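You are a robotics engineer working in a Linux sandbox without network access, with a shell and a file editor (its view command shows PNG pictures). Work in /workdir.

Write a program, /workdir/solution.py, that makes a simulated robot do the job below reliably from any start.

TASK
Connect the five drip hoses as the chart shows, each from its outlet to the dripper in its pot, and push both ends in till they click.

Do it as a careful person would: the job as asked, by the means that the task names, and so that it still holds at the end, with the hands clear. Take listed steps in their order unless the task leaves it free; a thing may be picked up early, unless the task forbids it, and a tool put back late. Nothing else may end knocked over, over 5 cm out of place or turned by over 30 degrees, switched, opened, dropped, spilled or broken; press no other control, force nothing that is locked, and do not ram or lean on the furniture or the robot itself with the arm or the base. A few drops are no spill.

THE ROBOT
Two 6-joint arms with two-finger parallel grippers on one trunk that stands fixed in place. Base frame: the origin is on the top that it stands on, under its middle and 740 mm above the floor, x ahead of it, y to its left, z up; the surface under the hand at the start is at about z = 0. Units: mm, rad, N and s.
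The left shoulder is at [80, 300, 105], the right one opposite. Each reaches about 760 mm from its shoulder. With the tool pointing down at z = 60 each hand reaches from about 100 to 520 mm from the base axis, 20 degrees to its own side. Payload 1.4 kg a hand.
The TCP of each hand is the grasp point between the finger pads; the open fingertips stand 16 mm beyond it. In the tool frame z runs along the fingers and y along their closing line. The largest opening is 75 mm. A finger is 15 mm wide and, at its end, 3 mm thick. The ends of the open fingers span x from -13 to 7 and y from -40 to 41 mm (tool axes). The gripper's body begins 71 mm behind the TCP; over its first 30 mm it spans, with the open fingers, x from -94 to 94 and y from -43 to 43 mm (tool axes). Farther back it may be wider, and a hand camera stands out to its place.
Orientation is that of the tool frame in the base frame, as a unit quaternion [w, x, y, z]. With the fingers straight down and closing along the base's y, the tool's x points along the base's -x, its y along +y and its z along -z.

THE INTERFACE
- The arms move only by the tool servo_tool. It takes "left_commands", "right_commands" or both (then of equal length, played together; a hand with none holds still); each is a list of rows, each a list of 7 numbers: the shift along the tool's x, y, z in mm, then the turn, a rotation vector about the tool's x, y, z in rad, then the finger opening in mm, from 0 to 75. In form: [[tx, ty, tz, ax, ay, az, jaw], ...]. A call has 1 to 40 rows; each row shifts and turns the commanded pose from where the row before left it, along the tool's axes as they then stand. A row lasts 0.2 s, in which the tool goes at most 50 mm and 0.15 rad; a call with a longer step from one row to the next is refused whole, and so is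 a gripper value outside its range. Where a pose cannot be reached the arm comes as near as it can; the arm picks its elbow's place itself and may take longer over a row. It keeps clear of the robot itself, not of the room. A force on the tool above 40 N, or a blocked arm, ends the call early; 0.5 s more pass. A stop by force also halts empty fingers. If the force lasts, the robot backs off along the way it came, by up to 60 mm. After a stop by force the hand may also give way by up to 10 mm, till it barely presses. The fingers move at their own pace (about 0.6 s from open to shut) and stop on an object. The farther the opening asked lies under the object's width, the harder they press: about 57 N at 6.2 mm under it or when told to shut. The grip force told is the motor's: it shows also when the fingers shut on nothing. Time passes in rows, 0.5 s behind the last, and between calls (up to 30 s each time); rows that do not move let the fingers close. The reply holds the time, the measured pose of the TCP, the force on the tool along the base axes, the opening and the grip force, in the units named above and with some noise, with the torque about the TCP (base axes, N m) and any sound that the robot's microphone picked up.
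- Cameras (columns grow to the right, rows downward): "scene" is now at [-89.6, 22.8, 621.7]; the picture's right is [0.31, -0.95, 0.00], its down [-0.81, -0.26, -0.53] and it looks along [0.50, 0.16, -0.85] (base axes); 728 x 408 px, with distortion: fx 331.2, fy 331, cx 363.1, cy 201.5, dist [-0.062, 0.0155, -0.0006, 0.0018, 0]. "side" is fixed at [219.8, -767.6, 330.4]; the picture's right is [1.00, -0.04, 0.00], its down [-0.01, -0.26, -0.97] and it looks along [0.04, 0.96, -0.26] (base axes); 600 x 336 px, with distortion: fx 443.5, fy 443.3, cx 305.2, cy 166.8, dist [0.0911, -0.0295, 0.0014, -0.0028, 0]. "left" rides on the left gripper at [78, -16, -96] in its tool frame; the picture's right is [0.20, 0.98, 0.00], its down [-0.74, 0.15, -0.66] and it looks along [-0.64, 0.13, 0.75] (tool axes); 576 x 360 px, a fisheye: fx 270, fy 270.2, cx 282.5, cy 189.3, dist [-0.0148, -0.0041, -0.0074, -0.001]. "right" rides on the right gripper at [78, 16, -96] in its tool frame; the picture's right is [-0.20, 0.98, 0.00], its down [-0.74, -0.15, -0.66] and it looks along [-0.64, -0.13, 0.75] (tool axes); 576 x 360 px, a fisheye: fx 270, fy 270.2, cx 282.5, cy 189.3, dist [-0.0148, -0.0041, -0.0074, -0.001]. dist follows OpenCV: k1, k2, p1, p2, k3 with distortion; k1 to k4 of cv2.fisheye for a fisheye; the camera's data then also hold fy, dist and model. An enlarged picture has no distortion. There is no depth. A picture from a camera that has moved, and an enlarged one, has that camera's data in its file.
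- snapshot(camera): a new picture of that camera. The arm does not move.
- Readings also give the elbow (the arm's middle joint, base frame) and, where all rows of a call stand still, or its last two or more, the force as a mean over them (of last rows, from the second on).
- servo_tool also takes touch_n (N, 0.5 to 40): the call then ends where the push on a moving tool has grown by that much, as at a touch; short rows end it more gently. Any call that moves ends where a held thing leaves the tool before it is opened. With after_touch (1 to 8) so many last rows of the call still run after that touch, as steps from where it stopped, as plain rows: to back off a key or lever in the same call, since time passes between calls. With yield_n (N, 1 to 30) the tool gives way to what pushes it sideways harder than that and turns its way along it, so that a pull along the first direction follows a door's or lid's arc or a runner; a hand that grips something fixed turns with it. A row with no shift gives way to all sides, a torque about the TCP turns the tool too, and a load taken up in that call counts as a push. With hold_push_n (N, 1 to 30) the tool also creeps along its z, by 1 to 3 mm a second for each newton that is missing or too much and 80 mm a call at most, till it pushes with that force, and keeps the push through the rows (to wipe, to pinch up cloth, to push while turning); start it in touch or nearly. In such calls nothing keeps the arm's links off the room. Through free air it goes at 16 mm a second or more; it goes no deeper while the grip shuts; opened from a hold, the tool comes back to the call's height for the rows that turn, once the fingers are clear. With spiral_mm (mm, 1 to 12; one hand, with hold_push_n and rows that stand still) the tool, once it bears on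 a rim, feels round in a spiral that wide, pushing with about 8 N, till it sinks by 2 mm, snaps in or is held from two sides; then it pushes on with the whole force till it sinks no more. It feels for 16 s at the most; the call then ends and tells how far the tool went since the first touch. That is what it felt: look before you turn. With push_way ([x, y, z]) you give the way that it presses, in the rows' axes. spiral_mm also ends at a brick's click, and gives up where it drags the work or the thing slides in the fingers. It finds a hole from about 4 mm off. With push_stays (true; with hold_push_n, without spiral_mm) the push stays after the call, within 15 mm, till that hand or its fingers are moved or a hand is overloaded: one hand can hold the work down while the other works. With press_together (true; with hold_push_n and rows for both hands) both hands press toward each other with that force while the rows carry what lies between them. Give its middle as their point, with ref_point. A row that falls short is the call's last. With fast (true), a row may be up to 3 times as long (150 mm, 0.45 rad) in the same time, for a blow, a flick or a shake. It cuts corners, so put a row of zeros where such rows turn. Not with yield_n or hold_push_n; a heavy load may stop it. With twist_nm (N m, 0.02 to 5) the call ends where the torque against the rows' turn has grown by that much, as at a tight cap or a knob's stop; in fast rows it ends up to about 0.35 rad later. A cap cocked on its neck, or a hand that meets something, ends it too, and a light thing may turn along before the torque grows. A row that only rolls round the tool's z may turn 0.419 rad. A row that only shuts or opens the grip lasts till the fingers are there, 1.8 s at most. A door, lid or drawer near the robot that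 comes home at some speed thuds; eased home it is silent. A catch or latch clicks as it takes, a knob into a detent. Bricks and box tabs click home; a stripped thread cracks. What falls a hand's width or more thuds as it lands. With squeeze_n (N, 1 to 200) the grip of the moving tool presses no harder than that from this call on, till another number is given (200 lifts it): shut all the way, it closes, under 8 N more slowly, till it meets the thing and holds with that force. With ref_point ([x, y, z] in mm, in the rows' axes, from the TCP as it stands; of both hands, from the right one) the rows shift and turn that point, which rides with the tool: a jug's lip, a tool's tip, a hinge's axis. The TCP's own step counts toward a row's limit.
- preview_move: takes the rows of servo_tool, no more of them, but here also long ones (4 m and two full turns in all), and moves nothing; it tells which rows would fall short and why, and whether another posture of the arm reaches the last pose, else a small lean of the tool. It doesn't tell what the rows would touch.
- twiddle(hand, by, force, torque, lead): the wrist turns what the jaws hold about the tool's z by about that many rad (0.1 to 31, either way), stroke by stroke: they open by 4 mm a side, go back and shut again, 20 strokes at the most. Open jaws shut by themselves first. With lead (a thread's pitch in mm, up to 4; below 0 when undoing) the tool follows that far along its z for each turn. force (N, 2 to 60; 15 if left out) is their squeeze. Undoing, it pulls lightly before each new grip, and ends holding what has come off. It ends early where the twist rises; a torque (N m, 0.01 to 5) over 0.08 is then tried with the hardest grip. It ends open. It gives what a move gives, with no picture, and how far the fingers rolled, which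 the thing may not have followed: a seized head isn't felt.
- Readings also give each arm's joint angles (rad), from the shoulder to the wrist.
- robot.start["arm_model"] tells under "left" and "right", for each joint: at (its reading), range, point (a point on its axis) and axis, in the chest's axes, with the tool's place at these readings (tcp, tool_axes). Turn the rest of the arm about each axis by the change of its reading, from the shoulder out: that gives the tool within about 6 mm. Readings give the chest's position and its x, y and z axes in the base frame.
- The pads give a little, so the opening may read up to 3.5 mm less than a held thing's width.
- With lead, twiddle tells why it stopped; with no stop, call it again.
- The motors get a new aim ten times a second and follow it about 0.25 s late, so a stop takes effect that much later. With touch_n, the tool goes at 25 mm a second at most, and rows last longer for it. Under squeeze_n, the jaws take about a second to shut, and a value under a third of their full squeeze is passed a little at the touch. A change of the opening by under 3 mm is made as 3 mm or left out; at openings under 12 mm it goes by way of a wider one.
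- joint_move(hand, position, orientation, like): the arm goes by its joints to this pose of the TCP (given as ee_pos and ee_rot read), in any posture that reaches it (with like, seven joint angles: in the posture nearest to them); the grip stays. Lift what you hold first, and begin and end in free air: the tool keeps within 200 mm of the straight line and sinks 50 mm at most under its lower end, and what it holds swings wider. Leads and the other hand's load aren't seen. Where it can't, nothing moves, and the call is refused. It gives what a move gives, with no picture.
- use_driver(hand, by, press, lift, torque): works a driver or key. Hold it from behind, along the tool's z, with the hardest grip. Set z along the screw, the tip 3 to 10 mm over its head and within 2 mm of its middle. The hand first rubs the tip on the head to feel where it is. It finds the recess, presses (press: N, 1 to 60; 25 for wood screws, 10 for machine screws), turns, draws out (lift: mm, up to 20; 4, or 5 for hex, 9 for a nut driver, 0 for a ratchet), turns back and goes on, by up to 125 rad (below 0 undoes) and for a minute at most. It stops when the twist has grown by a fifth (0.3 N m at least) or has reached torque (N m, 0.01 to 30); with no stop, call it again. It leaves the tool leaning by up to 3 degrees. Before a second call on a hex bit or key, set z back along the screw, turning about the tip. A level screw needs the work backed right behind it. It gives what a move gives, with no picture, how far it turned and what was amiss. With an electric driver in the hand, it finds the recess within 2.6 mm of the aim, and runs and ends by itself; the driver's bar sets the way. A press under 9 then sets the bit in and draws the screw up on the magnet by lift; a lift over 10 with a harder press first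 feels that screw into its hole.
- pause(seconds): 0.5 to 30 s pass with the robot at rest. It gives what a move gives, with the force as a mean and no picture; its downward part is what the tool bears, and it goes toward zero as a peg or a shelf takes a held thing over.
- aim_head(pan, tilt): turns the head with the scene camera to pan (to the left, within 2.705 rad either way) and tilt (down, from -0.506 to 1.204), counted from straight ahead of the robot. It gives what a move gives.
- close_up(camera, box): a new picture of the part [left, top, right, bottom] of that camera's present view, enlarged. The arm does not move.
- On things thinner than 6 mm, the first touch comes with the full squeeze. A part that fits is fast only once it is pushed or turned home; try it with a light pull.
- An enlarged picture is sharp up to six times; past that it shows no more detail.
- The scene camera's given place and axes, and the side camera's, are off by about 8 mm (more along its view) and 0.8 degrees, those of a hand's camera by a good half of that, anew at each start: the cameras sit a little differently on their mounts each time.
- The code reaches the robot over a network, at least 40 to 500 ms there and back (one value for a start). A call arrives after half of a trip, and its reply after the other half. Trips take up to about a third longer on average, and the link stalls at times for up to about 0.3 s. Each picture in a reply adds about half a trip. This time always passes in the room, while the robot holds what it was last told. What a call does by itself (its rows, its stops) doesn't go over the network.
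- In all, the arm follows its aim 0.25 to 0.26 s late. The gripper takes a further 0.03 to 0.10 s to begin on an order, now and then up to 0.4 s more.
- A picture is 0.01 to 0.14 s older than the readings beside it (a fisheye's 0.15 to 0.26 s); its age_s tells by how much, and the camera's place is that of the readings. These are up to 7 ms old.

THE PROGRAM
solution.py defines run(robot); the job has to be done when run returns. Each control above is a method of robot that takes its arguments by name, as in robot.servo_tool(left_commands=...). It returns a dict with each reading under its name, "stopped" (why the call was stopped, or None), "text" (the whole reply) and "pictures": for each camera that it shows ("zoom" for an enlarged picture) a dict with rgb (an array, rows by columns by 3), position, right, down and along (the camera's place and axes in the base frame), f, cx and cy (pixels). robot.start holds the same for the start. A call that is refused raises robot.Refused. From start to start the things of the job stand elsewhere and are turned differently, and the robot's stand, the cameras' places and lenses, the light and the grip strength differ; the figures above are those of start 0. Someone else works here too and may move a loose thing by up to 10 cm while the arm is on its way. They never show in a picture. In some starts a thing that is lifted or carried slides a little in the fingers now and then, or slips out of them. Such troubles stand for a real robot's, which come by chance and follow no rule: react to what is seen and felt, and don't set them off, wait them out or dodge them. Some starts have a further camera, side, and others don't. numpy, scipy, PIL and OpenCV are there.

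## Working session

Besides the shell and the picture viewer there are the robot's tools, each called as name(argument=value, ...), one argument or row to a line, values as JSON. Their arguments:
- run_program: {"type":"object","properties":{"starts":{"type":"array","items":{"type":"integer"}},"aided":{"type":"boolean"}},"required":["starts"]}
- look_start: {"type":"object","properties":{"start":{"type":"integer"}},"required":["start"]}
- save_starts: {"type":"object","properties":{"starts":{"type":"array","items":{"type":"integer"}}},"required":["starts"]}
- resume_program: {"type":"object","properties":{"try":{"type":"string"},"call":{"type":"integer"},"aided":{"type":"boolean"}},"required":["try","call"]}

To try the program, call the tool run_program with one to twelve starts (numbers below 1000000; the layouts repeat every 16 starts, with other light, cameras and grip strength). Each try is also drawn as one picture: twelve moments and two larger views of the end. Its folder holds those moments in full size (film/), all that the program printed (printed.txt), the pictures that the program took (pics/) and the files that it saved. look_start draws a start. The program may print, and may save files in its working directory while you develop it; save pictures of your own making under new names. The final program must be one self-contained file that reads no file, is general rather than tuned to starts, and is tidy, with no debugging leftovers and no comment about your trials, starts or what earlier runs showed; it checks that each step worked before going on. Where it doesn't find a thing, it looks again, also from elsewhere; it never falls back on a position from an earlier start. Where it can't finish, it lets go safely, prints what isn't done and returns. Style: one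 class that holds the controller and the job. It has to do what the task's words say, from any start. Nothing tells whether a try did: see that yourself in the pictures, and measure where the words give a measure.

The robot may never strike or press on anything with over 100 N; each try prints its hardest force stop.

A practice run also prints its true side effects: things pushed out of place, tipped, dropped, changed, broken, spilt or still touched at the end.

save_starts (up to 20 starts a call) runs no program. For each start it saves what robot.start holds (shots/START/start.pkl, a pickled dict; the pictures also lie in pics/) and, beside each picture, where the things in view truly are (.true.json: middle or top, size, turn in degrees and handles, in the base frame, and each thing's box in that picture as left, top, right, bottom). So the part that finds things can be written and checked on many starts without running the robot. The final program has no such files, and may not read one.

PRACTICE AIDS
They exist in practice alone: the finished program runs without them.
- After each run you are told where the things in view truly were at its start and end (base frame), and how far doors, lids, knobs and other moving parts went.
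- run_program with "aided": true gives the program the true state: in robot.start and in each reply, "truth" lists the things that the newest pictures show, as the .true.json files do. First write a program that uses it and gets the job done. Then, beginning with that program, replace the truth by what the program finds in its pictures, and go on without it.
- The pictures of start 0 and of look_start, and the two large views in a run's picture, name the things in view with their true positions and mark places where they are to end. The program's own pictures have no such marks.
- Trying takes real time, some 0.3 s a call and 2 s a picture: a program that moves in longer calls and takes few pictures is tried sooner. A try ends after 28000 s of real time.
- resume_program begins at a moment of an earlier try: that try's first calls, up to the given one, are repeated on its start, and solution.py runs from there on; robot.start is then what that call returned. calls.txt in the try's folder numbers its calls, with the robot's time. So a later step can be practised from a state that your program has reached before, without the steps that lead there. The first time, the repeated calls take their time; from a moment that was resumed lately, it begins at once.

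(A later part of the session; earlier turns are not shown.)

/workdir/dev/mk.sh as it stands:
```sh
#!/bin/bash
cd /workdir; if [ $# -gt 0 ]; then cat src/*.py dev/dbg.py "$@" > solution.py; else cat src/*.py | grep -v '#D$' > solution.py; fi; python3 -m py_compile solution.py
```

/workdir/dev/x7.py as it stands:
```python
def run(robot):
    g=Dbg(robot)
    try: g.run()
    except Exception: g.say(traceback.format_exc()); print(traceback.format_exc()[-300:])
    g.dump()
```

```bash
cd /workdir; sed -n 1,300p src/5_motion.py
```

```text
# Poses over the table that show the digits and icons: back from and beside the middle outlet,
# height, and the hand's heading and angle in degrees.
CALIBRATION_POSES = [(60, 230, 160, 0, 20), (120, 90, 110, 20, 50), (60, -70, 110, 10, 50),
                     (160, -70, 130, -50, 20), (180, -10, 170, -50, 60), (130, 50, 150, -70, 50),
                     (120, 100, 130, -140, -10)]
# Poses from which a hand camera searches its side of the table: x, y and the heading in degrees.
SEARCH_POSES = [(250, 360, 10), (240, 370, -80), (220, 170, -30), (260, 150, -140)]
# The pushes that are tried in turn: the force, and the lean backward and sideways in degrees.
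PUSHES = [(16, 1, 0), (28, 2, 0), (30, 4.5, 0), (30, 7, 0), (32, 3, 0), (33, 0, 0), (34, -2.5, 0),
          (35, 0, 3), (35, 3.5, 3), (35, 7, 3), (35, 9.5, 0), (35, 6, -3), (35, 2.5, -3), (35, -1, -3),
          (42, 1.5, 0), (42, 4, 0), (42, -1.5, 0), (42, 7, 0), (48, 3.5, 0), (48, 0.5, 0)]
PARKED = np.array([-0.35, -0.55, 1.25, 1.35, np.pi / 2, 0.0])     # upright, out of the head's view
# The fingers' angles to a connector's pin: two to move it, one to set it in, and one to push it.
SQUARE, PAST_SQUARE, LEAN, STEEP = 90 * DEG, 112 * DEG, 62 * DEG, 28 * DEG
GRASP = np.array([0.5, 0.0, 13.5])        # a held connector's middle, in the tool's axes
JAW, WIDE_JAW = 24.0, 44.0                # the openings to go round a connector, and to look past it
NARROW_JAW = 15.5                         # the opening to get in between it and its neighbours
HOVER = 42.0                              # how high over a thing the hand takes its last look
TETHER = 310.0                            # how far from its plugged end a hose's free end may be laid
LEAST_LEEWAY = (2, -1, -4, -7, -10)       # the room a hand must have, for ever more daring tries
SIDE_ROOM = 500.0                         # the arms stay within this y
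LOOP_Z = 240.0                            # how high a plugged hose may loop
# How far a hand may be drawn toward the robot and up, on its way to or from a pose.
RETREATS = [(0, 70), (60, 50), (0, 150), (70, 140), (130, 90), (40, 240), (140, 200)]


def arm_shape(arm, q, jaw):
    """Balls (x, y, z, radius) that stand for the fingers, gripper, camera, wrist and forearm."""
    place, axes, joints, directions = truly(arm, q)
    finger = [(7, 3, 16), (-7, 3, 16), (7, 7, -5), (-23, 7, 0), (-39, 11, -15), (-54, 14, -25),
              (-68, 17, -34), (-84, 19, -39), (-100, 20, -44), (7, 15, -35), (7, 22, -62),
              (-47, 2, -20), (-61, 3, -30), (-76, 4, -37), (-92, 4, -42)]
    hand = [(x, side * (jaw / 2 + y), z, 0) for x, y, z in finger for side in (-1, 1)]
    hand += [(x, y, -75, 0) for x in (-94, -44, 7) for y in (-43, 0, 43)]
    hand = np.array(hand + [(*arm.eye + (7, 0, -12), 18), (40, 0, -120, 8), (-44, 0, -110, 32)], float)
    hand[:, :3] = place + hand[:, :3] @ axes.T
    wrist = [joints[4] + directions[4] * arm.side * out for out in (0, 45, 90)]
    forearm = np.linspace(joints[3], joints[2], 4)
    return np.vstack([hand, np.column_stack([[*wrist, *forearm], np.full(7, 33.0)])])


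def retreats(arm, q):
    """The readings q, and those with the hand drawn back from there, turned as little as can be.

    A hand that holds a hose would drag it about, so it only rises, and the less the shorter that is.
    """
    place, axes = forward(arm, q)[:2]
    places = [place + (-back, 0, up) for back, up in RETREATS
              if not arm.held or (back == 0 and up < arm.held.run / 2.5)]
    poses = [np.clip(inverse(arm, place, axes), *(arm.limits + (0.05, -0.05)).T) for place in places
             if length((place + axes @ WRIST_IN_TOOL - arm.base) * FLAT) > 110]
    return [q] + [pose for pose in poses if joint_room(arm, pose) > 0.04]


def gap_to_bar(balls, first, last, radius):
    """How far the nearest of these balls is from a round bar between two points."""
    points, bar = balls[:, :3] - first, np.subtract(last, first)
    feet = np.outer(np.clip(points @ bar / (bar @ bar), 0, 1), bar)
    return (length(points - feet) - balls[:, 3]).min() - radius


def row_between(first, last, jaw):
    """The row of servo_tool that leads from one pose of the tool to another."""
    (start, axes), (end, turned) = first, last
    return [*((end - start) @ axes).tolist(), *turn_vector(axes.T @ turned).tolist(), jaw]


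def new_socket(name, height, pot=None):
    """An outlet or dripper: `taken` while a connector stands in it, `plugged` once that has clicked."""
    return Bag(name=name, height=height, pot=pot, place=None, taken=False, plugged=False, failed=[])


def unplugged(hose):
    return [socket for socket in hose.sockets if not socket.plugged]


def fixed_ends(hose):
    return [socket.place for socket in hose.sockets if socket.plugged]


def lies_near(hose, place, radius):
    return any(piece.score > SURE and length(piece.middle - place) < radius for piece in hose.pieces)


def loose(hoses):
    """The hoses with an end that is in no socket, those with the fewest setbacks first."""
    return sorted((hose for hose in hoses if not any(socket.taken for socket in unplugged(hose))),
                  key=lambda hose: hose.setbacks + len(unplugged(hose)) / 3)


def misses(hose, thing, angle):
    """How often taking the hose at this place has gone wrong: for plugging (LEAN), or else for moving."""
    return sum(length(thing.middle - place) < 15 and (angle == LEAN) == (tried == LEAN)
               for place, tried in hose.misses)


class DripHoseJob:
    """The controller of both arms, and the job.  A step that fails raises RuntimeError."""

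    def __init__(self, robot):
        self.robot = robot
        self.reply = robot.start
        self.head = Bag(name="scene", mount=np.zeros(6))
        self.arms = [self.new_arm("left", 1), self.new_arm("right", -1)]
        self.clicks = 0
        self.catches = []                              # the places where an arm was held back
        self.white = None
        self.manifold = None
        self.chart_x = None
        self.pots = {}
        self.outlets = [new_socket(f"outlet {number}", OUTLET_HEIGHT) for number in range(1, 6)]
        self.hoses = []
        self.grid = self.maps = None

    def new_arm(self, name, side):
        start = self.robot.start
        model = start["arm_model"][name]
        arm = Bag(name=name, side=side, base=np.add(model["point"][0], start["chest position"]),
                  limits=np.array(model["range"])[JOINTS], jaw=75.0, parked=False, held=None, way_out=[],
                  shift=np.zeros(3), bias=np.zeros(6), sag=np.zeros(6), mount=np.zeros(6))
        arm.command, arm.view = self.joints(arm), view_of(start["pictures"][name])
        place, axes = self.pose(arm)
        arm.eye, arm.gaze = (arm.view.place - place) @ axes, axes.T @ arm.view.axes
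        return arm

    def sockets(self):
        return [socket for hose in self.hoses for socket in hose.sockets]

    # ------------------------------------------------------------------ moving

    def joints(self, arm):
        """The joint angles as the motors read them."""
        axes = Rotation.from_quat(np.roll(self.reply[arm.name + "_ee_rot"], -1)).as_matrix()
        q = inverse(arm, np.array(self.reply[arm.name + "_ee_pos"]), axes)
        return q if np.isfinite(q).all() else np.array(self.reply[arm.name + "_joint angles"])[JOINTS]

    def opening(self, arm):
        return self.reply[arm.name + "_grip_width"]

    def pose(self, arm, q=None):
        """The tool's true place and axes, now or at these readings."""
        return truly(arm, self.joints(arm) if q is None else q)[:2]

    @staticmethod
    def solve(arm, point, axes, at=np.zeros(3)):
        """The readings at which the tool's point `at` is truly at `point`, with these axes."""
        q = inverse(arm, point - axes @ at - arm.shift, axes)
        return q - joint_error(arm, q) if np.isfinite(q).all() else q

    def command(self, arm, path, jaw=None, pace=1.0, rest=0, may_stop=False):
        """Leads the joints' command through the angles of `path`."""
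        if min(joint_room(arm, q) for q in path) < -0.02:
            raise RuntimeError("a pose is out of reach")
        arm.jaw, arm.parked = float(arm.jaw if jaw is None else jaw), False
        rows = []
        for goal in path:
            fine = [forward(arm, q)[:2] for q in np.linspace(arm.command, goal, 5)]
            count = 4 * max(max(length(b - a) / 40, length(turn_vector(p.T @ q)) / 0.125)
                            for (a, p), (b, q) in zip(fine, fine[1:]))
            poses = [forward(arm, q)[:2] for q in np.linspace(arm.command, goal, int(count / pace) + 2)]
            rows += [row_between(*pair, arm.jaw) for pair in zip(poses, poses[1:])]
            arm.command = goal
        rows += [[0.0] * 6 + [arm.jaw]] * rest
        for first in range(0, len(rows), 40):
            self.reply = self.robot.servo_tool(**{arm.name + "_commands": rows[first:first + 40]})
            heard = str(self.reply.get("heard"))
            self.clicks += "snap" in heard or "click" in heard
            if self.reply["stopped"] or "as far as the arm can" in self.reply["text"]:
                arm.command = self.joints(arm)
                if may_stop or (not self.reply["stopped"] and self.strayed(arm, path[-1]) < 15):
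                    return
                raise RuntimeError(f"the {arm.name} arm stopped: {self.reply['stopped'] or 'out of reach'}")

    def check_reach(self, arm, q):
        """Asks the robot whether it would let the arm go from here to the readings q."""
        row = row_between(forward(arm, arm.command)[:2], forward(arm, q)[:2], arm.jaw)
        if "fall short" in self.robot.preview_move(**{arm.name + "_commands": [row]})["text"]:
            raise RuntimeError(f"the {arm.name} arm does not get there")

    def follow(self, arm, path, **how):
        """Moves the joints through `path`, leading each by what its friction makes it lag."""
        if self.strayed(arm, arm.command) > 25:
            self.say('NOTE resync', self.joints(arm) - arm.command, self.strayed(arm, arm.command))  #D
            self.tie(arm, self.joints(arm))
        before = [self.joints(arm), *path[:-1]]
        self.command(arm, [q + FRICTION * np.tanh((q - last) / 0.005)
                           for q, last in zip(path, before)], **how)

    def glide(self, arm, point, axes=None, at=np.zeros(3), **how):
        """Takes the tool's point `at` straight to `point`, turning evenly to `axes`."""
        place, now = self.pose(arm)
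        start = place + now @ at
        twist = np.zeros(3) if axes is None else turn_vector(axes @ now.T)
        count = int(max(length(point - start) / 25, length(twist) / 0.08)) + 1
        self.follow(arm, [self.solve(arm, start + (point - start) * t, turn(twist * t) @ now, at)
                          for t in np.arange(1, count + 1) / count], **how)

    def travel(self, arm, goal, **how):
        """Goes by the joints to `goal`; where something holds the arm back, it returns the way it came."""
        if joint_room(arm, goal) < 0:
            raise RuntimeError("a pose is out of reach")
        way = self.route(arm, self.joints(arm), goal)
        try:
            self.follow(arm, way[1:], **how)
            off = length(self.pose(arm)[0] - self.pose(arm, goal)[0])
            self.strays.append(round(off, 1))  #D
            self.say('NOTE stray', self.joints(arm) - goal, off) if off > 12 else 0  #D
            if off > 45:
                raise RuntimeError(f"the {arm.name} arm was held back")
        except RuntimeError:
            self.catches.append(self.pose(arm)[0])
            legs = [length(np.linspace(*leg, 20) - self.joints(arm)).min() for leg in zip(way, way[1:])]
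            self.follow(arm, way[np.argmin(legs)::-1], pace=0.6)
            raise
        if off > 12:
            self.tie(arm, goal)

    def route(self, arm, start, goal):
        """The readings to go through from `start` to `goal`, so as to keep clearest of everything."""
        outs, ins = ([(self.hazard(arm, q, via), via) for via in retreats(arm, q)] for q in (start, goal))
        least, way = np.inf, None
        for (out, first), (into, last) in sorted(itertools.product(outs, ins), key=lambda x: x[0][0] + x[1][0]):
            hazard = out + into + self.hazard(arm, first, last) if out + into < least else np.inf
            if hazard < least:
                least, way = hazard, [start, first, last, goal]
        return way

    def hazard(self, arm, first, last):
        """The length of the way between two readings, each mm weighed by what the arm may meet there."""
        span = length((last - first) * (350, 350, 300, 200, 150, 80))
        weights = []
        for q in np.linspace(first, last, 2 * int(span / 50) + 3)[1::2]:
            balls = arm_shape(arm, q, arm.jaw)
            tip, hard = balls[0, :3], min(self.clearance(balls), self.own_room(arm, q, balls))
            weight = 1 + max(30 - hard, 0) ** 2 / 2 + max(20 - self.clearance(balls, wide=True), 0)
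            if self.manifold:                          # plugged hoses loop anywhere behind its front
                back = (balls[:, :3] - self.manifold.place) @ self.manifold.axes[:, 1]
                weight += max((np.minimum(back + 60, LOOP_Z - balls[:, 2]) + balls[:, 3]).max(), 0) / 2
            weight += sum(max(120 - length(tip - place), 0) for place in self.catches)
            if arm.held:                               # the hose is neither hoisted nor pulled taut
                weight += max(tip[2] - 190, 0)
                weight += sum(5 * max(length(tip - place) - 0.85 * arm.held.run, 0) for place in arm.held.fixed)
            weights.append(weight)
        return span * np.mean(weights)

    def strayed(self, arm, q):
        """How far the tool is from where it would be at q, with 0.1 rad counting as 20 mm."""
        (place, axes), (goal, turned) = self.pose(arm), self.pose(arm, q)
        return max(length(goal - place), 200 * length(turn_vector(axes.T @ turned)))

    def tie(self, arm, q):
        """Sets the command outright to q, close by: the rows only ever shift it, so it may stray."""
        place, axes = forward(arm, q)[:2]
        try:
            self.reply = self.robot.joint_move(
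                hand=arm.name, position=place.tolist(), like=np.insert(q, 2, 0).tolist(),
                orientation=np.roll(Rotation.from_matrix(axes).as_quat(), 1).tolist())
            arm.command = q
        except self.robot.Refused:
            arm.command = self.joints(arm)

    def landing(self, arm, q, at, z):
        """Where the tool's point `at` gets to height z by the shoulder alone, and the readings there."""
        q = q.copy()
        for _ in range(3):
            place, axes, joints, directions = truly(arm, q)
            point = place + axes @ at
            q[1] += (z - point[2]) / np.cross(directions[1], point - joints[1])[2]
        return point, q

    def trim(self, arm, at, goal, within=0.6):
        """Turns the wrist till the shoulder alone would land the tool's point `at` on `goal`.

        The big joints stick and slip by several millimetres, so they rest in the meantime.
        """
        for _ in range(6):
            q = self.joints(arm)
            point, landed = self.landing(arm, q, at, goal[2])
            miss = (goal - point)[:2]
            if length(miss) < within:
                return
            effects = []
            for nudge in np.eye(6)[3:] * 0.01:
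                moved, other = self.landing(arm, q + nudge, at, goal[2])
                effects.append([*(moved - point)[:2] * 100, (other - landed)[1] * 3000])
            terms = np.vstack([np.transpose(effects), np.diag([10.0, 10.0, 12.0])])
            change = np.r_[0, 0, 0, np.linalg.lstsq(terms, np.r_[miss, np.zeros(4)], rcond=None)[0]]
            way = np.sign(change) * (abs(change) > 0.0012)
            lead = way * np.maximum(way * (arm.command - q), 0.8 * FRICTION)
            self.command(arm, [np.where(way != 0, q + lead + 0.8 * change, arm.command)])

    def lower(self, arm, at, z):
        """Lets the tool's point `at` down to height z by the shoulder alone."""
        q = self.joints(arm)
        self.command(arm, [q])
        self.command(arm, [self.landing(arm, q, at, z)[1] + FRICTION * np.eye(6)[1]], pace=0.15)

    def press(self, arm, q, at, forces):
        """Applies these forces in turn with the tool's point `at`, which rests at the readings q."""
        path = [q + joint_load(arm, q, force, at) / STIFFNESS for force in forces]
```

```bash
cd /workdir; sed -n 300,570p src/5_motion.py
```

```text
        path = [q + joint_load(arm, q, force, at) / STIFFNESS for force in forces]
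        self.command(arm, path, pace=0.6, may_stop=True)

    def relax(self, arm):
        """Takes all push off the joints."""
        self.command(arm, [self.joints(arm)], pace=0.6)

    def grip(self, arm, jaw):
        """Opens or shuts the fingers where they are, and gives their opening."""
        self.command(arm, [arm.command], jaw=jaw, rest=2 if jaw else 4)
        return self.opening(arm)

    def back_off(self, arm):
        """Takes the hand out of the work along its way out, as far as the joints allow."""
        place, axes = self.pose(arm)
        corners, arm.way_out = [np.zeros(3), *arm.way_out], []
        path = [self.solve(arm, place + shift, axes) for first, last in zip(corners, corners[1:])
                for shift in np.linspace(first, last, 4)[1:]]
        path = list(itertools.takewhile(lambda q: joint_room(arm, q) > 0, path))
        if path:
            self.follow(arm, path, pace=0.6)

    def park(self, arm):
        """Swings the arm out of the head's view."""
        if not arm.parked:
            if not any(self.attempt("Parking", self.travel, arm, PARKED) for _ in range(3)):
                raise RuntimeError(f"the {arm.name} arm cannot be parked")
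            self.tie(arm, PARKED)
            arm.parked = True

    def room(self, arm, q, jaw, wide=False, tips=True, without=None):
        """How far the arm is from the things and from the robot itself, if it can get there."""
        if joint_room(arm, q) < -0.02:
            return -np.inf
        balls = arm_shape(arm, q, jaw)
        return min(self.clearance(balls[0 if tips else 8:], wide, without), self.own_room(arm, q, balls))

    def own_room(self, arm, q, balls):
        """How far the hand, among the arm's balls, is from the robot itself."""
        bars = [(*truly(arm, q)[2][1:3], 43),                                     # the upper arm
                ((0, 0, 0), (-75, 0, 500), 50), ((22, 0, 0), (-40, 0, 107), 66)]  # the trunk
        for x, y, _ in (other.base for other in self.arms):                       # the arms' feet
            bars += [((x, y, 0), (x, y, 109), 62), ((x - 22, y - 71, 69), (x - 22, y + 71, 69), 63)]
        return min(gap_to_bar(balls[:-4], *bar) for bar in bars)

    def clearance(self, balls, wide=False, without=None):
        """How far these balls are from the table and what stands on it, `without` one socket's hose.

        With `wide`, the room that plants and plugged hoses take up counts too.
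        """
        points, z = balls[:, :3], balls[:, 2]
        gaps = [z, SIDE_ROOM + 25 - abs(points[:, 1])]
        if self.manifold:
            along, back, _ = ((points - self.manifold.place) @ self.manifold.axes).T
            slope = 0.6 * (z - DIGIT_Z) - 0.8 * (back + DIGIT_AHEAD)
            gaps.append(np.max([abs(along - 10) - 150, abs(back + 8) - 26, z - OUTLET_Z, slope], 0))
        if self.chart_x:
            gaps.append(self.chart_x - points[:, 0])
        for pot in self.pots.values():
            away = length((points - pot.middle) * FLAT)
            gaps.append(np.maximum(away - POT_RADIUS, z - (PLANT_Z if wide else RIM_Z)))
            gaps.append(np.maximum(away - 25, z - DRIPPER_Z))
        radius, height = (55, 75) if wide else (SOCKET_RADIUS, 35)
        for socket in self.sockets():
            if socket.taken and socket is not without:
                away = length((points - socket.place) * FLAT)
                gaps.append(np.maximum(away - radius, z - socket.place[2] - height))
        return np.min(gaps - balls[:, 3])

    def bodies(self):
        """The corners of the manifold, of each pot with its plant, and of each standing connector."""
        box = [(along, back, z) for along in (-140, 140) for back, z in
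               ((-34, 0), (-32, 4), (-8, OUTLET_Z), (17, OUTLET_Z), (17, 0))]
        inlet = (148, 3, 20) + (13, 9, 9) * CUBE
        ring = level(np.arange(12) * np.pi / 6)
        pot = np.vstack([ring * 36, ring * (POT_RADIUS + 2) + RIM_Z * UP, ring * 30 + PLANT_Z * UP])
        return [*(self.manifold.place + part @ self.manifold.axes.T for part in (box, inlet)),
                *(pot + other.middle * FLAT for other in self.pots.values()),
                *(socket.place + 15 * UP + (10, 10, 25) * CUBE for socket in self.sockets() if socket.taken)]

    # ------------------------------------------------------------------ looking

    def take(self, camera, box=None):
        """A picture, or a close-up of a box in it, and the arm's readings for it."""
        q = None if camera is self.head else self.joints(camera)
        if box:
            return view_of(self.robot.close_up(camera=camera.name, box=box)["pictures"]["zoom"]), q
        camera.view = view_of(self.robot.snapshot(camera=camera.name)["pictures"][camera.name])
        return camera.view, q

    def box_round(self, camera, points):
        """The box of the camera's picture that holds all these points."""
        q = None if camera is self.head else self.joints(camera)
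        pixels = project(self.corrected(camera, camera.view, q), points)
        size = np.array(camera.view.rgb.shape[1::-1])
        span = np.clip(np.ptp(pixels, axis=0), 40, size)
        corner = np.clip((pixels.min(0) + pixels.max(0) - span) / 2, 0, size - span)
        return [int(n) for n in (*corner, *corner + span)]

    def corrected(self, camera, view, q):
        """The view from where the camera truly is."""
        place, axes = view.place, view.axes
        if q is not None:
            tool, frame = self.pose(camera, q)
            place, axes = tool + frame @ camera.eye, frame @ camera.gaze
        return placed(view, place + axes @ camera.mount[:3], axes @ turn(camera.mount[3:]))

    def look(self, camera, points=None):
        """A picture from where the camera truly is; with `points`, a close-up of them."""
        box = None if points is None else self.box_round(camera, points)
        return self.corrected(camera, *self.take(camera, box))

    def aim_head(self, pan=0.0, tilt=0.88):
        self.reply = self.robot.aim_head(pan=pan, tilt=tilt)
        return self.take(self.head)[0]

    # ------------------------------------------------------------------ getting to know the scene

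    def survey(self):
        """Reads the chart, calibrates arms and cameras, and finds the sockets."""
        for arm in self.arms:
            self.command(arm, [arm.command - [0, 0.3, 0, 0, 0, 0]], pace=0.6)
            self.park(arm)
        for pan, tilt in ((0.0, 0.88), (0.0, 0.7), (0.2, 0.8), (-0.2, 0.8)):
            whole = self.aim_head(pan, tilt)
            corners = [(x, y, DIGIT_Z) for x in (290, 490) for y in (-250, 250)]
            front = self.take(self.head, self.box_round(self.head, corners))[0]
            digits = digit_row(front)
            if digits is None:
                continue
            corners = digits[2] + [(x, y, z) for x, z in ((180, 90), (280, 320)) for y in (-240, 170)]
            back = self.take(self.head, self.box_round(self.head, corners))[0]
            chart = read_chart(back)
            if chart:
                break
        else:
            raise RuntimeError("the manifold or the chart was not found")
        self.white = white_of(whole.rgb)
        self.place_manifold(digits)
        self.calibrate(digits, front, back)
        self.aim_head()
        self.find_pots(list(POT_HUES))
        for outlet, (colour, pot) in zip(self.outlets, chart):
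            self.hoses.append(Bag(colour=colour, sockets=[outlet, self.pots[pot].dripper],
                                  ends=[], pieces=[], rank=0, snag=self.manifold.place, misses=[], setbacks=0, draws=0))

    def place_manifold(self, digits):
        """Places the manifold and its outlets by its five digits."""
        along = unit((digits[4] - digits[0]) * FLAT)
        back = np.cross(UP, along)
        self.manifold = Bag(place=digits.mean(0) * FLAT + DIGIT_AHEAD * back,
                            axes=np.column_stack([along, back, UP]))
        for i, outlet in enumerate(self.outlets):
            outlet.place = self.manifold.place + PITCH * (i - 2) * along + OUTLET_Z * UP

    def find_manifold(self):
        """Looks with the head whether the manifold has been moved, as far as its digits show."""
        for reach in ((110, 220, 0), (230, 380, 0)):
            digits = digit_row(self.look(self.head, self.manifold.place + reach * CUBE))
            if digits is not None:
                break
        self.say('digits', digits is not None and digits.mean(0) * FLAT + DIGIT_AHEAD * self.manifold.axes[:, 1] - self.manifold.place)  #D
        if digits is not None:
            expected = self.manifold.place + [(PITCH * i, -DIGIT_AHEAD, DIGIT_Z) for i in (-2, 2)] @ self.manifold.axes.T
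            if length(digits[[0, 4]] - expected).max() > 9:
                self.place_manifold(digits)

    def find_pots(self, names):
        """Looks with the head for these pots, first where they last stood, and for their drippers."""
        row = self.manifold.place + (50, 0, RIM_Z)
        views = []
        for name in names:
            seen, near = 0, []
            if name in self.pots:
                near = [self.look(self.head, self.pots[name].middle + (110, 130, 0) * CUBE)]
                rim, seen = find_pot(near, self.white, name, self.pots[name].middle, 110)
            if seen < 0.45:
                near = views = views or [self.look(self.head, row + (0, y, 0) + (130, 190, 0) * CUBE)
                                         for y in (-270, 0, 270)]
                rim, seen = find_pot(views, self.white, name, row, (230, 500))
            if seen < 0.25:
                raise RuntimeError(f"the {name} pot was not found")
            guess = rim * FLAT + DRIPPER_Z * UP
            ring, score = max((find_ring(view, guess, 24) for view in near), key=lambda found: found[1])
            pot = self.pots.setdefault(name, Bag(dripper=new_socket(f"the {name} pot", DRIPPER_HEIGHT, name)))
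            pot.middle, pot.dripper.place = rim, ring if score > 0.5 else guess

    def calibrate(self, digits, *head_views):
        """Shows the digits and icons to each hand camera from several poses, and its fingertips."""
        shots = [(self.head, view, None) for view in head_views]
        fingers = []
        for arm in self.arms:
            fingers.append(self.sight_fingers(arm))
            for back, aside, height, heading, angle in CALIBRATION_POSES:
                q = inverse(arm, self.manifold.place + (-back, arm.side * aside, height),
                            plugging(arm.side * heading * DEG, angle * DEG))
                if joint_room(arm, q) > 0.05:
                    self.travel(arm, q, jaw=0, rest=1)
                    shots.append((arm, *self.take(arm)))
            self.park(arm)
        self.adjust(digits, shots, fingers)

    def sight_fingers(self, arm):
        """The tips of the open fingers in a close-up, cleared of what lies behind them."""
        box, pictures = None, []
        for heading in arm.side * DEG * np.array([15.0, -40.0, -70.0]):
            place = arm.base * FLAT + 200 * level(heading) + 110 * UP
            self.travel(arm, inverse(arm, place, plugging(heading, 5 * DEG)), jaw=75, rest=1)
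            tip = FINGER_TIP + (0, self.opening(arm) / 2, 0)
            tips = np.array([tip, tip * (1, -1, 1)])
            place, axes = self.pose(arm)
            box = box or self.box_round(arm, place + (tips * (1, 1.7, 1)) @ axes.T)
            view, q = self.take(arm, box)
            pictures.append(view.rgb)
        view.rgb = np.max(pictures, 0)
        expected, behind = (project(self.corrected(arm, view, q), place + (tips - back) @ axes.T)
                            for back in (0, (6, 0, 32)))
        found = finger_tips(view, expected, behind)
        if found is None or length(found - expected).max() > 0.25 * view.focal[0]:
            raise RuntimeError(f"the {arm.name} camera does not show the fingertips")
        return arm, view, q, tips, found

    def adjust(self, digits, shots, fingers):
        """Fits the joints' errors, the cameras' mounts and the landmarks to all the pictures."""
        spots = [(digit_spots(view), icon_spots(view)) for _, view, _ in shots]
        icons = spots[1][1]
        names = sorted(icons, key=lambda name: -icons[name][1])
        marks = Bag(row=np.array([*digits.mean(0)[:2], azimuth_of(digits[4] - digits[0])]), slip=np.zeros((5, 3)),
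                    icons=np.array([on_level(shots[1][1], icons[name], 135 + 40 * i)
                                    for i, name in enumerate(names)]))
        unknowns = [(marks, "row", (20, 20, 0.05)), (marks, "slip", (0.7, 0.3, 0.3)), (marks, "icons", 40),
                    (self.head, "mount", (7, 7, 16, 0.012, 0.012, 0.012))]
        for arm in self.arms:
            unknowns += [(arm, "shift", (7, 4, 4)), (arm, "bias", np.repeat((0.014, 0.04), 3)),
                         (arm, "sag", (0, 0.002, 0.002, 0.005, 0.005, 0)),
                         (arm, "mount", (4, 4, 9, 0.008, 0.008, 0.008))]
        first = [getattr(owner, name).copy() for owner, name, _ in unknowns]
        cuts = np.cumsum([value.size for value in first])

        def landmarks(x):
            for (owner, name, spread), value, part in zip(unknowns, first, np.split(x, cuts)):
                setattr(owner, name, value + part.reshape(value.shape) * spread)
            row = (*marks.row[:2], DIGIT_Z) + np.outer(np.arange(-2, 3) * DIGIT_PITCH, level(marks.row[2]))
            return np.vstack([row + marks.slip[:, [1, 0, 2]], marks.icons])

        def misfit(x):
            points = landmarks(x)
            errors = [project(self.corrected(*shot), points[[i for i, _ in seen]]) - [pixel for _, pixel in seen]
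                      for shot, seen in zip(shots, pairs) if seen]
            for arm, view, q, tips, found in fingers:
                place, axes = self.pose(arm, q)
                errors.append((project(self.corrected(arm, view, q), place + tips @ axes.T) - found) / 2)
            errors = np.concatenate(errors).ravel()
            return np.concatenate([x, errors * (1 + (errors / soft) ** 2) ** -0.3 / 0.6])

        x = np.zeros(cuts[-1])
        for gate, soft in ((None, 8.0), (9.0, 2.0), (4.0, 1.0)):
            row = landmarks(x)[:5]
            pairs = [match_digits(project(self.corrected(*shot), row), found, gate)
                     + [(5 + names.index(name), pixel) for name, pixel in named.items()]
                     for shot, (found, named) in zip(shots, spots)]
            x = least_squares(misfit, x, max_nfev=8, diff_step=None).x
        points = landmarks(x)
        for arm in self.arms:
            if sum(i < 5 for shot, seen in zip(shots, pairs) if shot[0] is arm for i, _ in seen) < 12:
                raise RuntimeError(f"the {arm.name} arm could not be calibrated")
        self.place_manifold(points[:5])
        self.chart_x = points[5:, 0].min() - 15
```

```bash
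cd /workdir; dev/mk.sh dev/x7.py; wc -l solution.py
```

```text
1840 solution.py
```

run_program(
  starts=[258,257,266,256,264,268],
  aided=true,
)

```text
start 258: the program ran to its end; ended at 1261 s after 656 calls; force stops 0; side effects: none; picture: runs/055_start258/film.png
truly, at the start (base frame, mm): green drip hose middle [273.0, -61.0, 3.0]; green hose connector middle [276.0, 165.0, 6.0], turned -173.0 degrees; green hose connector middle [289.0, -287.0, 6.0], turned -174.0 degrees; black drip hose middle [292.0, 36.0, 3.0]; black hose connector middle [256.0, 257.0, 6.0], turned -177.0 degrees; black hose connector middle [328.0, -186.0, 6.0], turned -172.0 degrees; white drip hose middle [229.0, -59.0, 3.0]; white hose connector middle [200.0, 164.0, 6.0], turned -174.0 degrees; white hose connector middle [248.0, -283.0, 6.0], turned -172.0 degrees; brown drip hose middle [232.0, 95.0, 4.0]; brown hose connector middle [252.0, 320.0, 6.0], turned 174.0 degrees; brown hose connector middle [201.0, -128.0, 6.0], turned 177.0 degrees; grey drip hose middle [120.0, 84.0, 3.0]; grey hose connector middle [183.0, 301.0, 6.0], turned 163.0 degrees; grey hose connector middle [57.0, -134.0, 6.0], turned 163.0 degrees; red orchid pot middle [388.0, 339.0, 74.0], turned -90.0 degrees
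truly, at the end (base frame, mm): green drip hose middle [358.0, 105.0, 83.0]; green hose connector middle [392.0, 73.0, 107.0], turned 114.0 degrees; green hose connector middle [324.0, 176.0, 53.0], turned -144.0 degrees; black drip hose middle [374.0, -33.0, 85.0]; black hose connector middle [408.0, -207.0, 19.0], turned 175.0 degrees; black hose connector middle [323.0, 126.0, 53.0], turned -125.0 degrees; white drip hose middle [389.0, -51.0, 63.0]; white hose connector middle [322.0, 76.0, 53.0], turned -10.0 degrees; white hose connector middle [392.0, -116.0, 107.0], turned 119.0 degrees; brown drip hose middle [433.0, 91.0, 98.0]; brown hose connector middle [407.0, 208.0, 107.0], turned -10.0 degrees; brown hose connector middle [321.0, 26.0, 53.0], turned -170.0 degrees; grey drip hose middle [370.0, -96.0, 94.0]; grey hose connector middle [320.0, -24.0, 53.0], turned -10.0 degrees; grey hose connector middle [392.0, -32.0, 107.0], turned -171.0 degrees; red orchid pot middle [388.0, 339.0, 74.0], turned -90.0 degrees
The green hose: it was not taken cleanly.
The green hose: it was not taken cleanly.
The black hose: it was not taken cleanly.
The grey hose: the left arm does not get there.
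The black hose: it is not where it was seen.
The grey hose: the left arm does not get there.
Not done: the black hose is not clicked into the red pot.

start 257: the program ran to its end; ended at 326 s after 198 calls; force stops 0; side effects: dl black hose is still touched; picture: runs/055_start257/film.png
truly, at the start (base frame, mm): green drip hose middle [296.0, -71.0, 3.0]; green hose connector middle [284.0, 155.0, 6.0], turned -178.0 degrees; green hose connector middle [307.0, -297.0, 6.0], turned -178.0 degrees; black drip hose middle [379.0, -10.0, 6.0]; black hose connector middle [405.0, 208.0, 6.0], turned 175.0 degrees; black hose connector middle [369.0, -221.0, 7.0], turned -39.0 degrees; white drip hose middle [263.0, 47.0, 3.0]; white hose connector middle [232.0, 271.0, 6.0], turned -173.0 degrees; white hose connector middle [283.0, -179.0, 6.0], turned 178.0 degrees; brown drip hose middle [343.0, -79.0, 3.0]; brown hose connector middle [323.0, 146.0, 6.0], turned -178.0 degrees; brown hose connector middle [363.0, -305.0, 6.0], turned 176.0 degrees; grey drip hose middle [199.0, -7.0, 3.0]; grey hose connector middle [140.0, 211.0, 6.0], turned -165.0 degrees; grey hose connector middle [258.0, -226.0, 6.0], turned -165.0 degrees; red orchid pot middle [489.0, 232.0, 74.0], turned -72.0 degrees
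truly, at the end (base frame, mm): green drip hose middle [296.0, -71.0, 3.0]; green hose connector middle [284.0, 155.0, 6.0], turned -178.0 degrees; green hose connector middle [307.0, -297.0, 6.0], turned -178.0 degrees; black drip hose middle [250.0, -372.0, 322.0]; black hose connector middle [279.0, -391.0, 169.0], turned 84.0 degrees; black hose connector middle [203.0, -358.0, 241.0], turned -108.0 degrees; white drip hose middle [263.0, 47.0, 3.0]; white hose connector middle [232.0, 271.0, 6.0], turned -173.0 degrees; white hose connector middle [283.0, -179.0, 6.0], turned 178.0 degrees; brown drip hose middle [514.0, 54.0, 111.0]; brown hose connector middle [503.0, 99.0, 107.0], turned -10.0 degrees; brown hose connector middle [427.0, -65.0, 53.0], turned -169.0 degrees; grey drip hose middle [199.0, -7.0, 3.0]; grey hose connector middle [140.0, 211.0, 6.0], turned -165.0 degrees; grey hose connector middle [258.0, -226.0, 6.0], turned -165.0 degrees; drip manifold middle [420.0, -25.0, 22.0], turned -92.0 degrees
The black hose: the right arm stopped: out of reach.
Backing away: the left arm stopped: out of reach.
Backing away: the right arm stopped: out of reach.
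Backing away: the right arm stopped: out of reach.
Backing away: the right arm stopped: out of reach.
Parking: the left arm stopped: out of reach.
Parking: the left arm stopped: out of reach.
Parking: the left arm stopped: out of reach.
Parking: the left arm cannot be parked.
Letting go: the right arm stopped: out of reach.
Not done: the green hose is not clicked into outlet 1.
Not done: the green hose is not clicked into the blue pot.
Not done: the black hose is not clicked into outlet 2.
Not done: the black hose is not clicked into the red pot.
Not done: the white hose is not clicked into outlet 3.
Not done: the white hose is not clicked into the purple pot.
Not done: the grey hose is not clicked into outlet 5.
Not done: the grey hose is not clicked into the orange pot.

start 266: the program ran to its end; ended at 999 s after 655 calls; force stops 0; side effects: none; picture: runs/055_start266/film.png
truly, at the start (base frame, mm): green drip hose middle [225.0, -73.0, 4.0]; green hose connector middle [233.0, 153.0, 6.0], turned 176.0 degrees; green hose connector middle [196.0, -296.0, 6.0], turned 177.0 degrees; black drip hose middle [263.0, 34.0, 3.0]; black hose connector middle [250.0, 260.0, 6.0], turned -177.0 degrees; black hose connector middle [275.0, -192.0, 6.0], turned -177.0 degrees; white drip hose middle [124.0, 115.0, 3.0]; white hose connector middle [149.0, 340.0, 6.0], turned 173.0 degrees; white hose connector middle [98.0, -110.0, 6.0], turned 173.0 degrees; brown drip hose middle [194.0, 53.0, 4.0]; brown hose connector middle [194.0, 280.0, 6.0], turned -179.0 degrees; brown hose connector middle [193.0, -173.0, 6.0], turned -168.0 degrees; grey drip hose middle [199.0, -104.0, 3.0]; grey hose connector middle [143.0, 115.0, 6.0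], turned -164.0 degrees; grey hose connector middle [254.0, -324.0, 6.0], turned -165.0 degrees; red orchid pot middle [333.0, 309.0, 74.0], turned -73.0 degrees
truly, at the end (base frame, mm): green drip hose middle [433.0, 77.0, 142.0]; green hose connector middle [322.0, 133.0, 53.0], turned -10.0 degrees; green hose connector middle [398.0, 25.0, 107.0], turned 169.0 degrees; black drip hose middle [377.0, 221.0, 113.0]; black hose connector middle [324.0, 84.0, 53.0], turned -10.0 degrees; black hose connector middle [314.0, 302.0, 107.0], turned 139.0 degrees; white drip hose middle [340.0, -67.0, 117.0]; white hose connector middle [352.0, -230.0, 107.0], turned 10.0 degrees; white hose connector middle [326.0, 34.0, 53.0], turned -170.0 degrees; brown drip hose middle [430.0, 77.0, 115.0]; brown hose connector middle [397.0, 141.0, 107.0], turned -9.0 degrees; brown hose connector middle [327.0, -17.0, 54.0], turned -170.0 degrees; grey drip hose middle [392.0, -153.0, 127.0]; grey hose connector middle [400.0, -102.0, 107.0], turned -41.0 degrees; grey hose connector middle [329.0, -67.0, 53.0], turned -170.0 degrees; red orchid pot middle [333.0, 307.0, 74.0], turned -75.0 degrees

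start 256: the program ran to its end; ended at 1121 s after 665 calls; force stops 0; side effects: none; picture: runs/055_start256/film.png
truly, at the start (base frame, mm): green drip hose middle [222.0, 130.0, 3.0]; green hose connector middle [216.0, 356.0, 6.0], turned -179.0 degrees; green hose connector middle [226.0, -96.0, 6.0], turned -172.0 degrees; black drip hose middle [290.0, 157.0, 3.0]; black hose connector middle [266.0, 382.0, 6.0], turned -175.0 degrees; black hose connector middle [313.0, -69.0, 6.0], turned -175.0 degrees; white drip hose middle [122.0, 111.0, 3.0]; white hose connector middle [154.0, 335.0, 6.0], turned 171.0 degrees; white hose connector middle [90.0, -114.0, 6.0], turned 172.0 degrees; brown drip hose middle [288.0, 37.0, 3.0]; brown hose connector middle [268.0, 263.0, 6.0], turned -175.0 degrees; brown hose connector middle [308.0, -188.0, 6.0], turned -175.0 degrees; grey drip hose middle [196.0, 32.0, 3.0]; grey hose connector middle [122.0, 246.0, 6.0], turned -89.0 degrees; grey hose connector middle [262.0, -184.0, 6.0], turned -164.0 degrees; red orchid pot middle [406.0, 342.0, 74.0], turned -89.0 degrees
truly, at the end (base frame, mm): green drip hose middle [492.0, 132.0, 135.0]; green hose connector middle [381.0, 179.0, 54.0], turned -8.0 degrees; green hose connector middle [455.0, 86.0, 107.0], turned 170.0 degrees; black drip hose middle [407.0, 284.0, 105.0]; black hose connector middle [379.0, 130.0, 53.0], turned -10.0 degrees; black hose connector middle [387.0, 342.0, 107.0], turned 170.0 degrees; white drip hose middle [312.0, 202.0, 50.0]; white hose connector middle [158.0, 330.0, 6.0], turned -145.0 degrees; white hose connector middle [377.0, 80.0, 53.0], turned 170.0 degrees; brown drip hose middle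 [470.0, 90.0, 155.0]; brown hose connector middle [445.0, 200.0, 108.0], turned -10.0 degrees; brown hose connector middle [375.0, 30.0, 53.0], turned -170.0 degrees; grey drip hose middle [461.0, 9.0, 153.0]; grey hose connector middle [446.0, -51.0, 107.0], turned 56.0 degrees; grey hose connector middle [373.0, -20.0, 54.0], turned -169.0 degrees; red orchid pot middle [407.0, 342.0, 74.0], turned -90.0 degrees
The brown hose: something lies against it.
The white hose: the right arm does not get there.
Not done: the white hose is not clicked into the purple pot.

start 264: the program ran to its end; ended at 1016 s after 622 calls; force stops 0; side effects: none; picture: runs/055_start264/film.png
truly, at the start (base frame, mm): green drip hose middle [345.0, -47.0, 3.0]; green hose connector middle [291.0, 173.0, 6.0], turned -167.0 degrees; green hose connector middle [398.0, -267.0, 6.0], turned -169.0 degrees; black drip hose middle [364.0, 21.0, 3.0]; black hose connector middle [353.0, 247.0, 6.0], turned -178.0 degrees; black hose connector middle [374.0, -205.0, 6.0], turned -108.0 degrees; white drip hose middle [210.0, 103.0, 4.0]; white hose connector middle [201.0, 328.0, 6.0], turned -174.0 degrees; white hose connector middle [235.0, -120.0, 6.0], turned -166.0 degrees; brown drip hose middle [293.0, 97.0, 3.0]; brown hose connector middle [260.0, 321.0, 6.0], turned -171.0 degrees; brown hose connector middle [326.0, -128.0, 6.0], turned -171.0 degrees; grey drip hose middle [228.0, 5.0, 3.0]; grey hose connector middle [243.0, 229.0, 6.0], turned 178.0 degrees; grey hose connector middle [208.0, -219.0, 6.0], turned 180.0 degrees; red orchid pot middle [432.0, 291.0, 74.0], turned -85.0 degrees
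truly, at the end (base frame, mm): green drip hose middle [479.0, 64.0, 123.0]; green hose connector middle [472.0, 27.0, 107.0], turned 97.0 degrees; green hose connector middle [413.0, 122.0, 53.0], turned -159.0 degrees; black drip hose middle [442.0, 126.0, 126.0]; black hose connector middle [417.0, 72.0, 53.0], turned -11.0 degrees; black hose connector middle [413.0, 289.0, 107.0], turned 169.0 degrees; white drip hose middle [504.0, -96.0, 135.0]; white hose connector middle [420.0, 22.0, 53.0], turned -9.0 degrees; white hose connector middle [478.0, -239.0, 107.0], turned -170.0 degrees; brown drip hose middle [526.0, 71.0, 112.0]; brown hose connector middle [509.0, 139.0, 107.0], turned -11.0 degrees; brown hose connector middle [424.0, -28.0, 53.0], turned -168.0 degrees; grey drip hose middle [534.0, -80.0, 135.0]; grey hose connector middle [427.0, -77.0, 53.0], turned -10.0 degrees; grey hose connector middle [494.0, -120.0, 107.0], turned -170.0 degrees; red orchid pot middle [432.0, 291.0, 74.0], turned -86.0 degrees
The white hose: something lies against it.

start 268: the program ran to its end; ended at 922 s after 623 calls; force stops 0; side effects: none; picture: runs/055_start268/film.png
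truly, at the start (base frame, mm): green drip hose middle [231.0, 28.0, 3.0]; green hose connector middle [178.0, 240.0, 6.0], turned -141.0 degrees; green hose connector middle [230.0, -197.0, 6.0], turned 176.0 degrees; black drip hose middle [317.0, 57.0, 3.0]; black hose connector middle [302.0, 283.0, 6.0], turned -177.0 degrees; black hose connector middle [332.0, -169.0, 6.0], turned -177.0 degrees; white drip hose middle [174.0, -31.0, 3.0]; white hose connector middle [174.0, 195.0, 6.0], turned -177.0 degrees; white hose connector middle [176.0, -258.0, 6.0], turned 179.0 degrees; brown drip hose middle [264.0, 96.0, 3.0]; brown hose connector middle [248.0, 322.0, 6.0], turned -178.0 degrees; brown hose connector middle [280.0, -130.0, 6.0], turned -179.0 degrees; grey drip hose middle [171.0, 152.0, 3.0]; grey hose connector middle [203.0, -72.0, 6.0], turned -174.0 degrees; yellow orchid pot middle [478.0, 192.0, 74.0], turned -87.0 degrees; red orchid pot middle [391.0, 324.0, 74.0], turned -110.0 degrees
truly, at the end (base frame, mm): green drip hose middle [404.0, 62.0, 88.0]; green hose connector middle [372.0, 173.0, 53.0], turned -11.0 degrees; green hose connector middle [445.0, 67.0, 107.0], turned 170.0 degrees; black drip hose middle [394.0, 270.0, 114.0]; black hose connector middle [373.0, 123.0, 53.0], turned -10.0 degrees; black hose connector middle [372.0, 331.0, 107.0], turned 169.0 degrees; white drip hose middle [377.0, -39.0, 82.0]; white hose connector middle [443.0, -168.0, 107.0], turned 15.0 degrees; white hose connector middle [374.0, 73.0, 53.0], turned -169.0 degrees; brown drip hose middle [483.0, 116.0, 124.0]; brown hose connector middle [458.0, 192.0, 107.0], turned -10.0 degrees; brown hose connector middle [375.0, 23.0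, 54.0], turned -169.0 degrees; grey drip hose middle [474.0, -59.0, 152.0]; grey hose connector middle [441.0, -49.0, 107.0], turned -31.0 degrees; grey hose connector middle [376.0, -27.0, 53.0], turned -169.0 degrees; red orchid pot middle [391.0, 324.0, 74.0], turned -110.0 degrees
```

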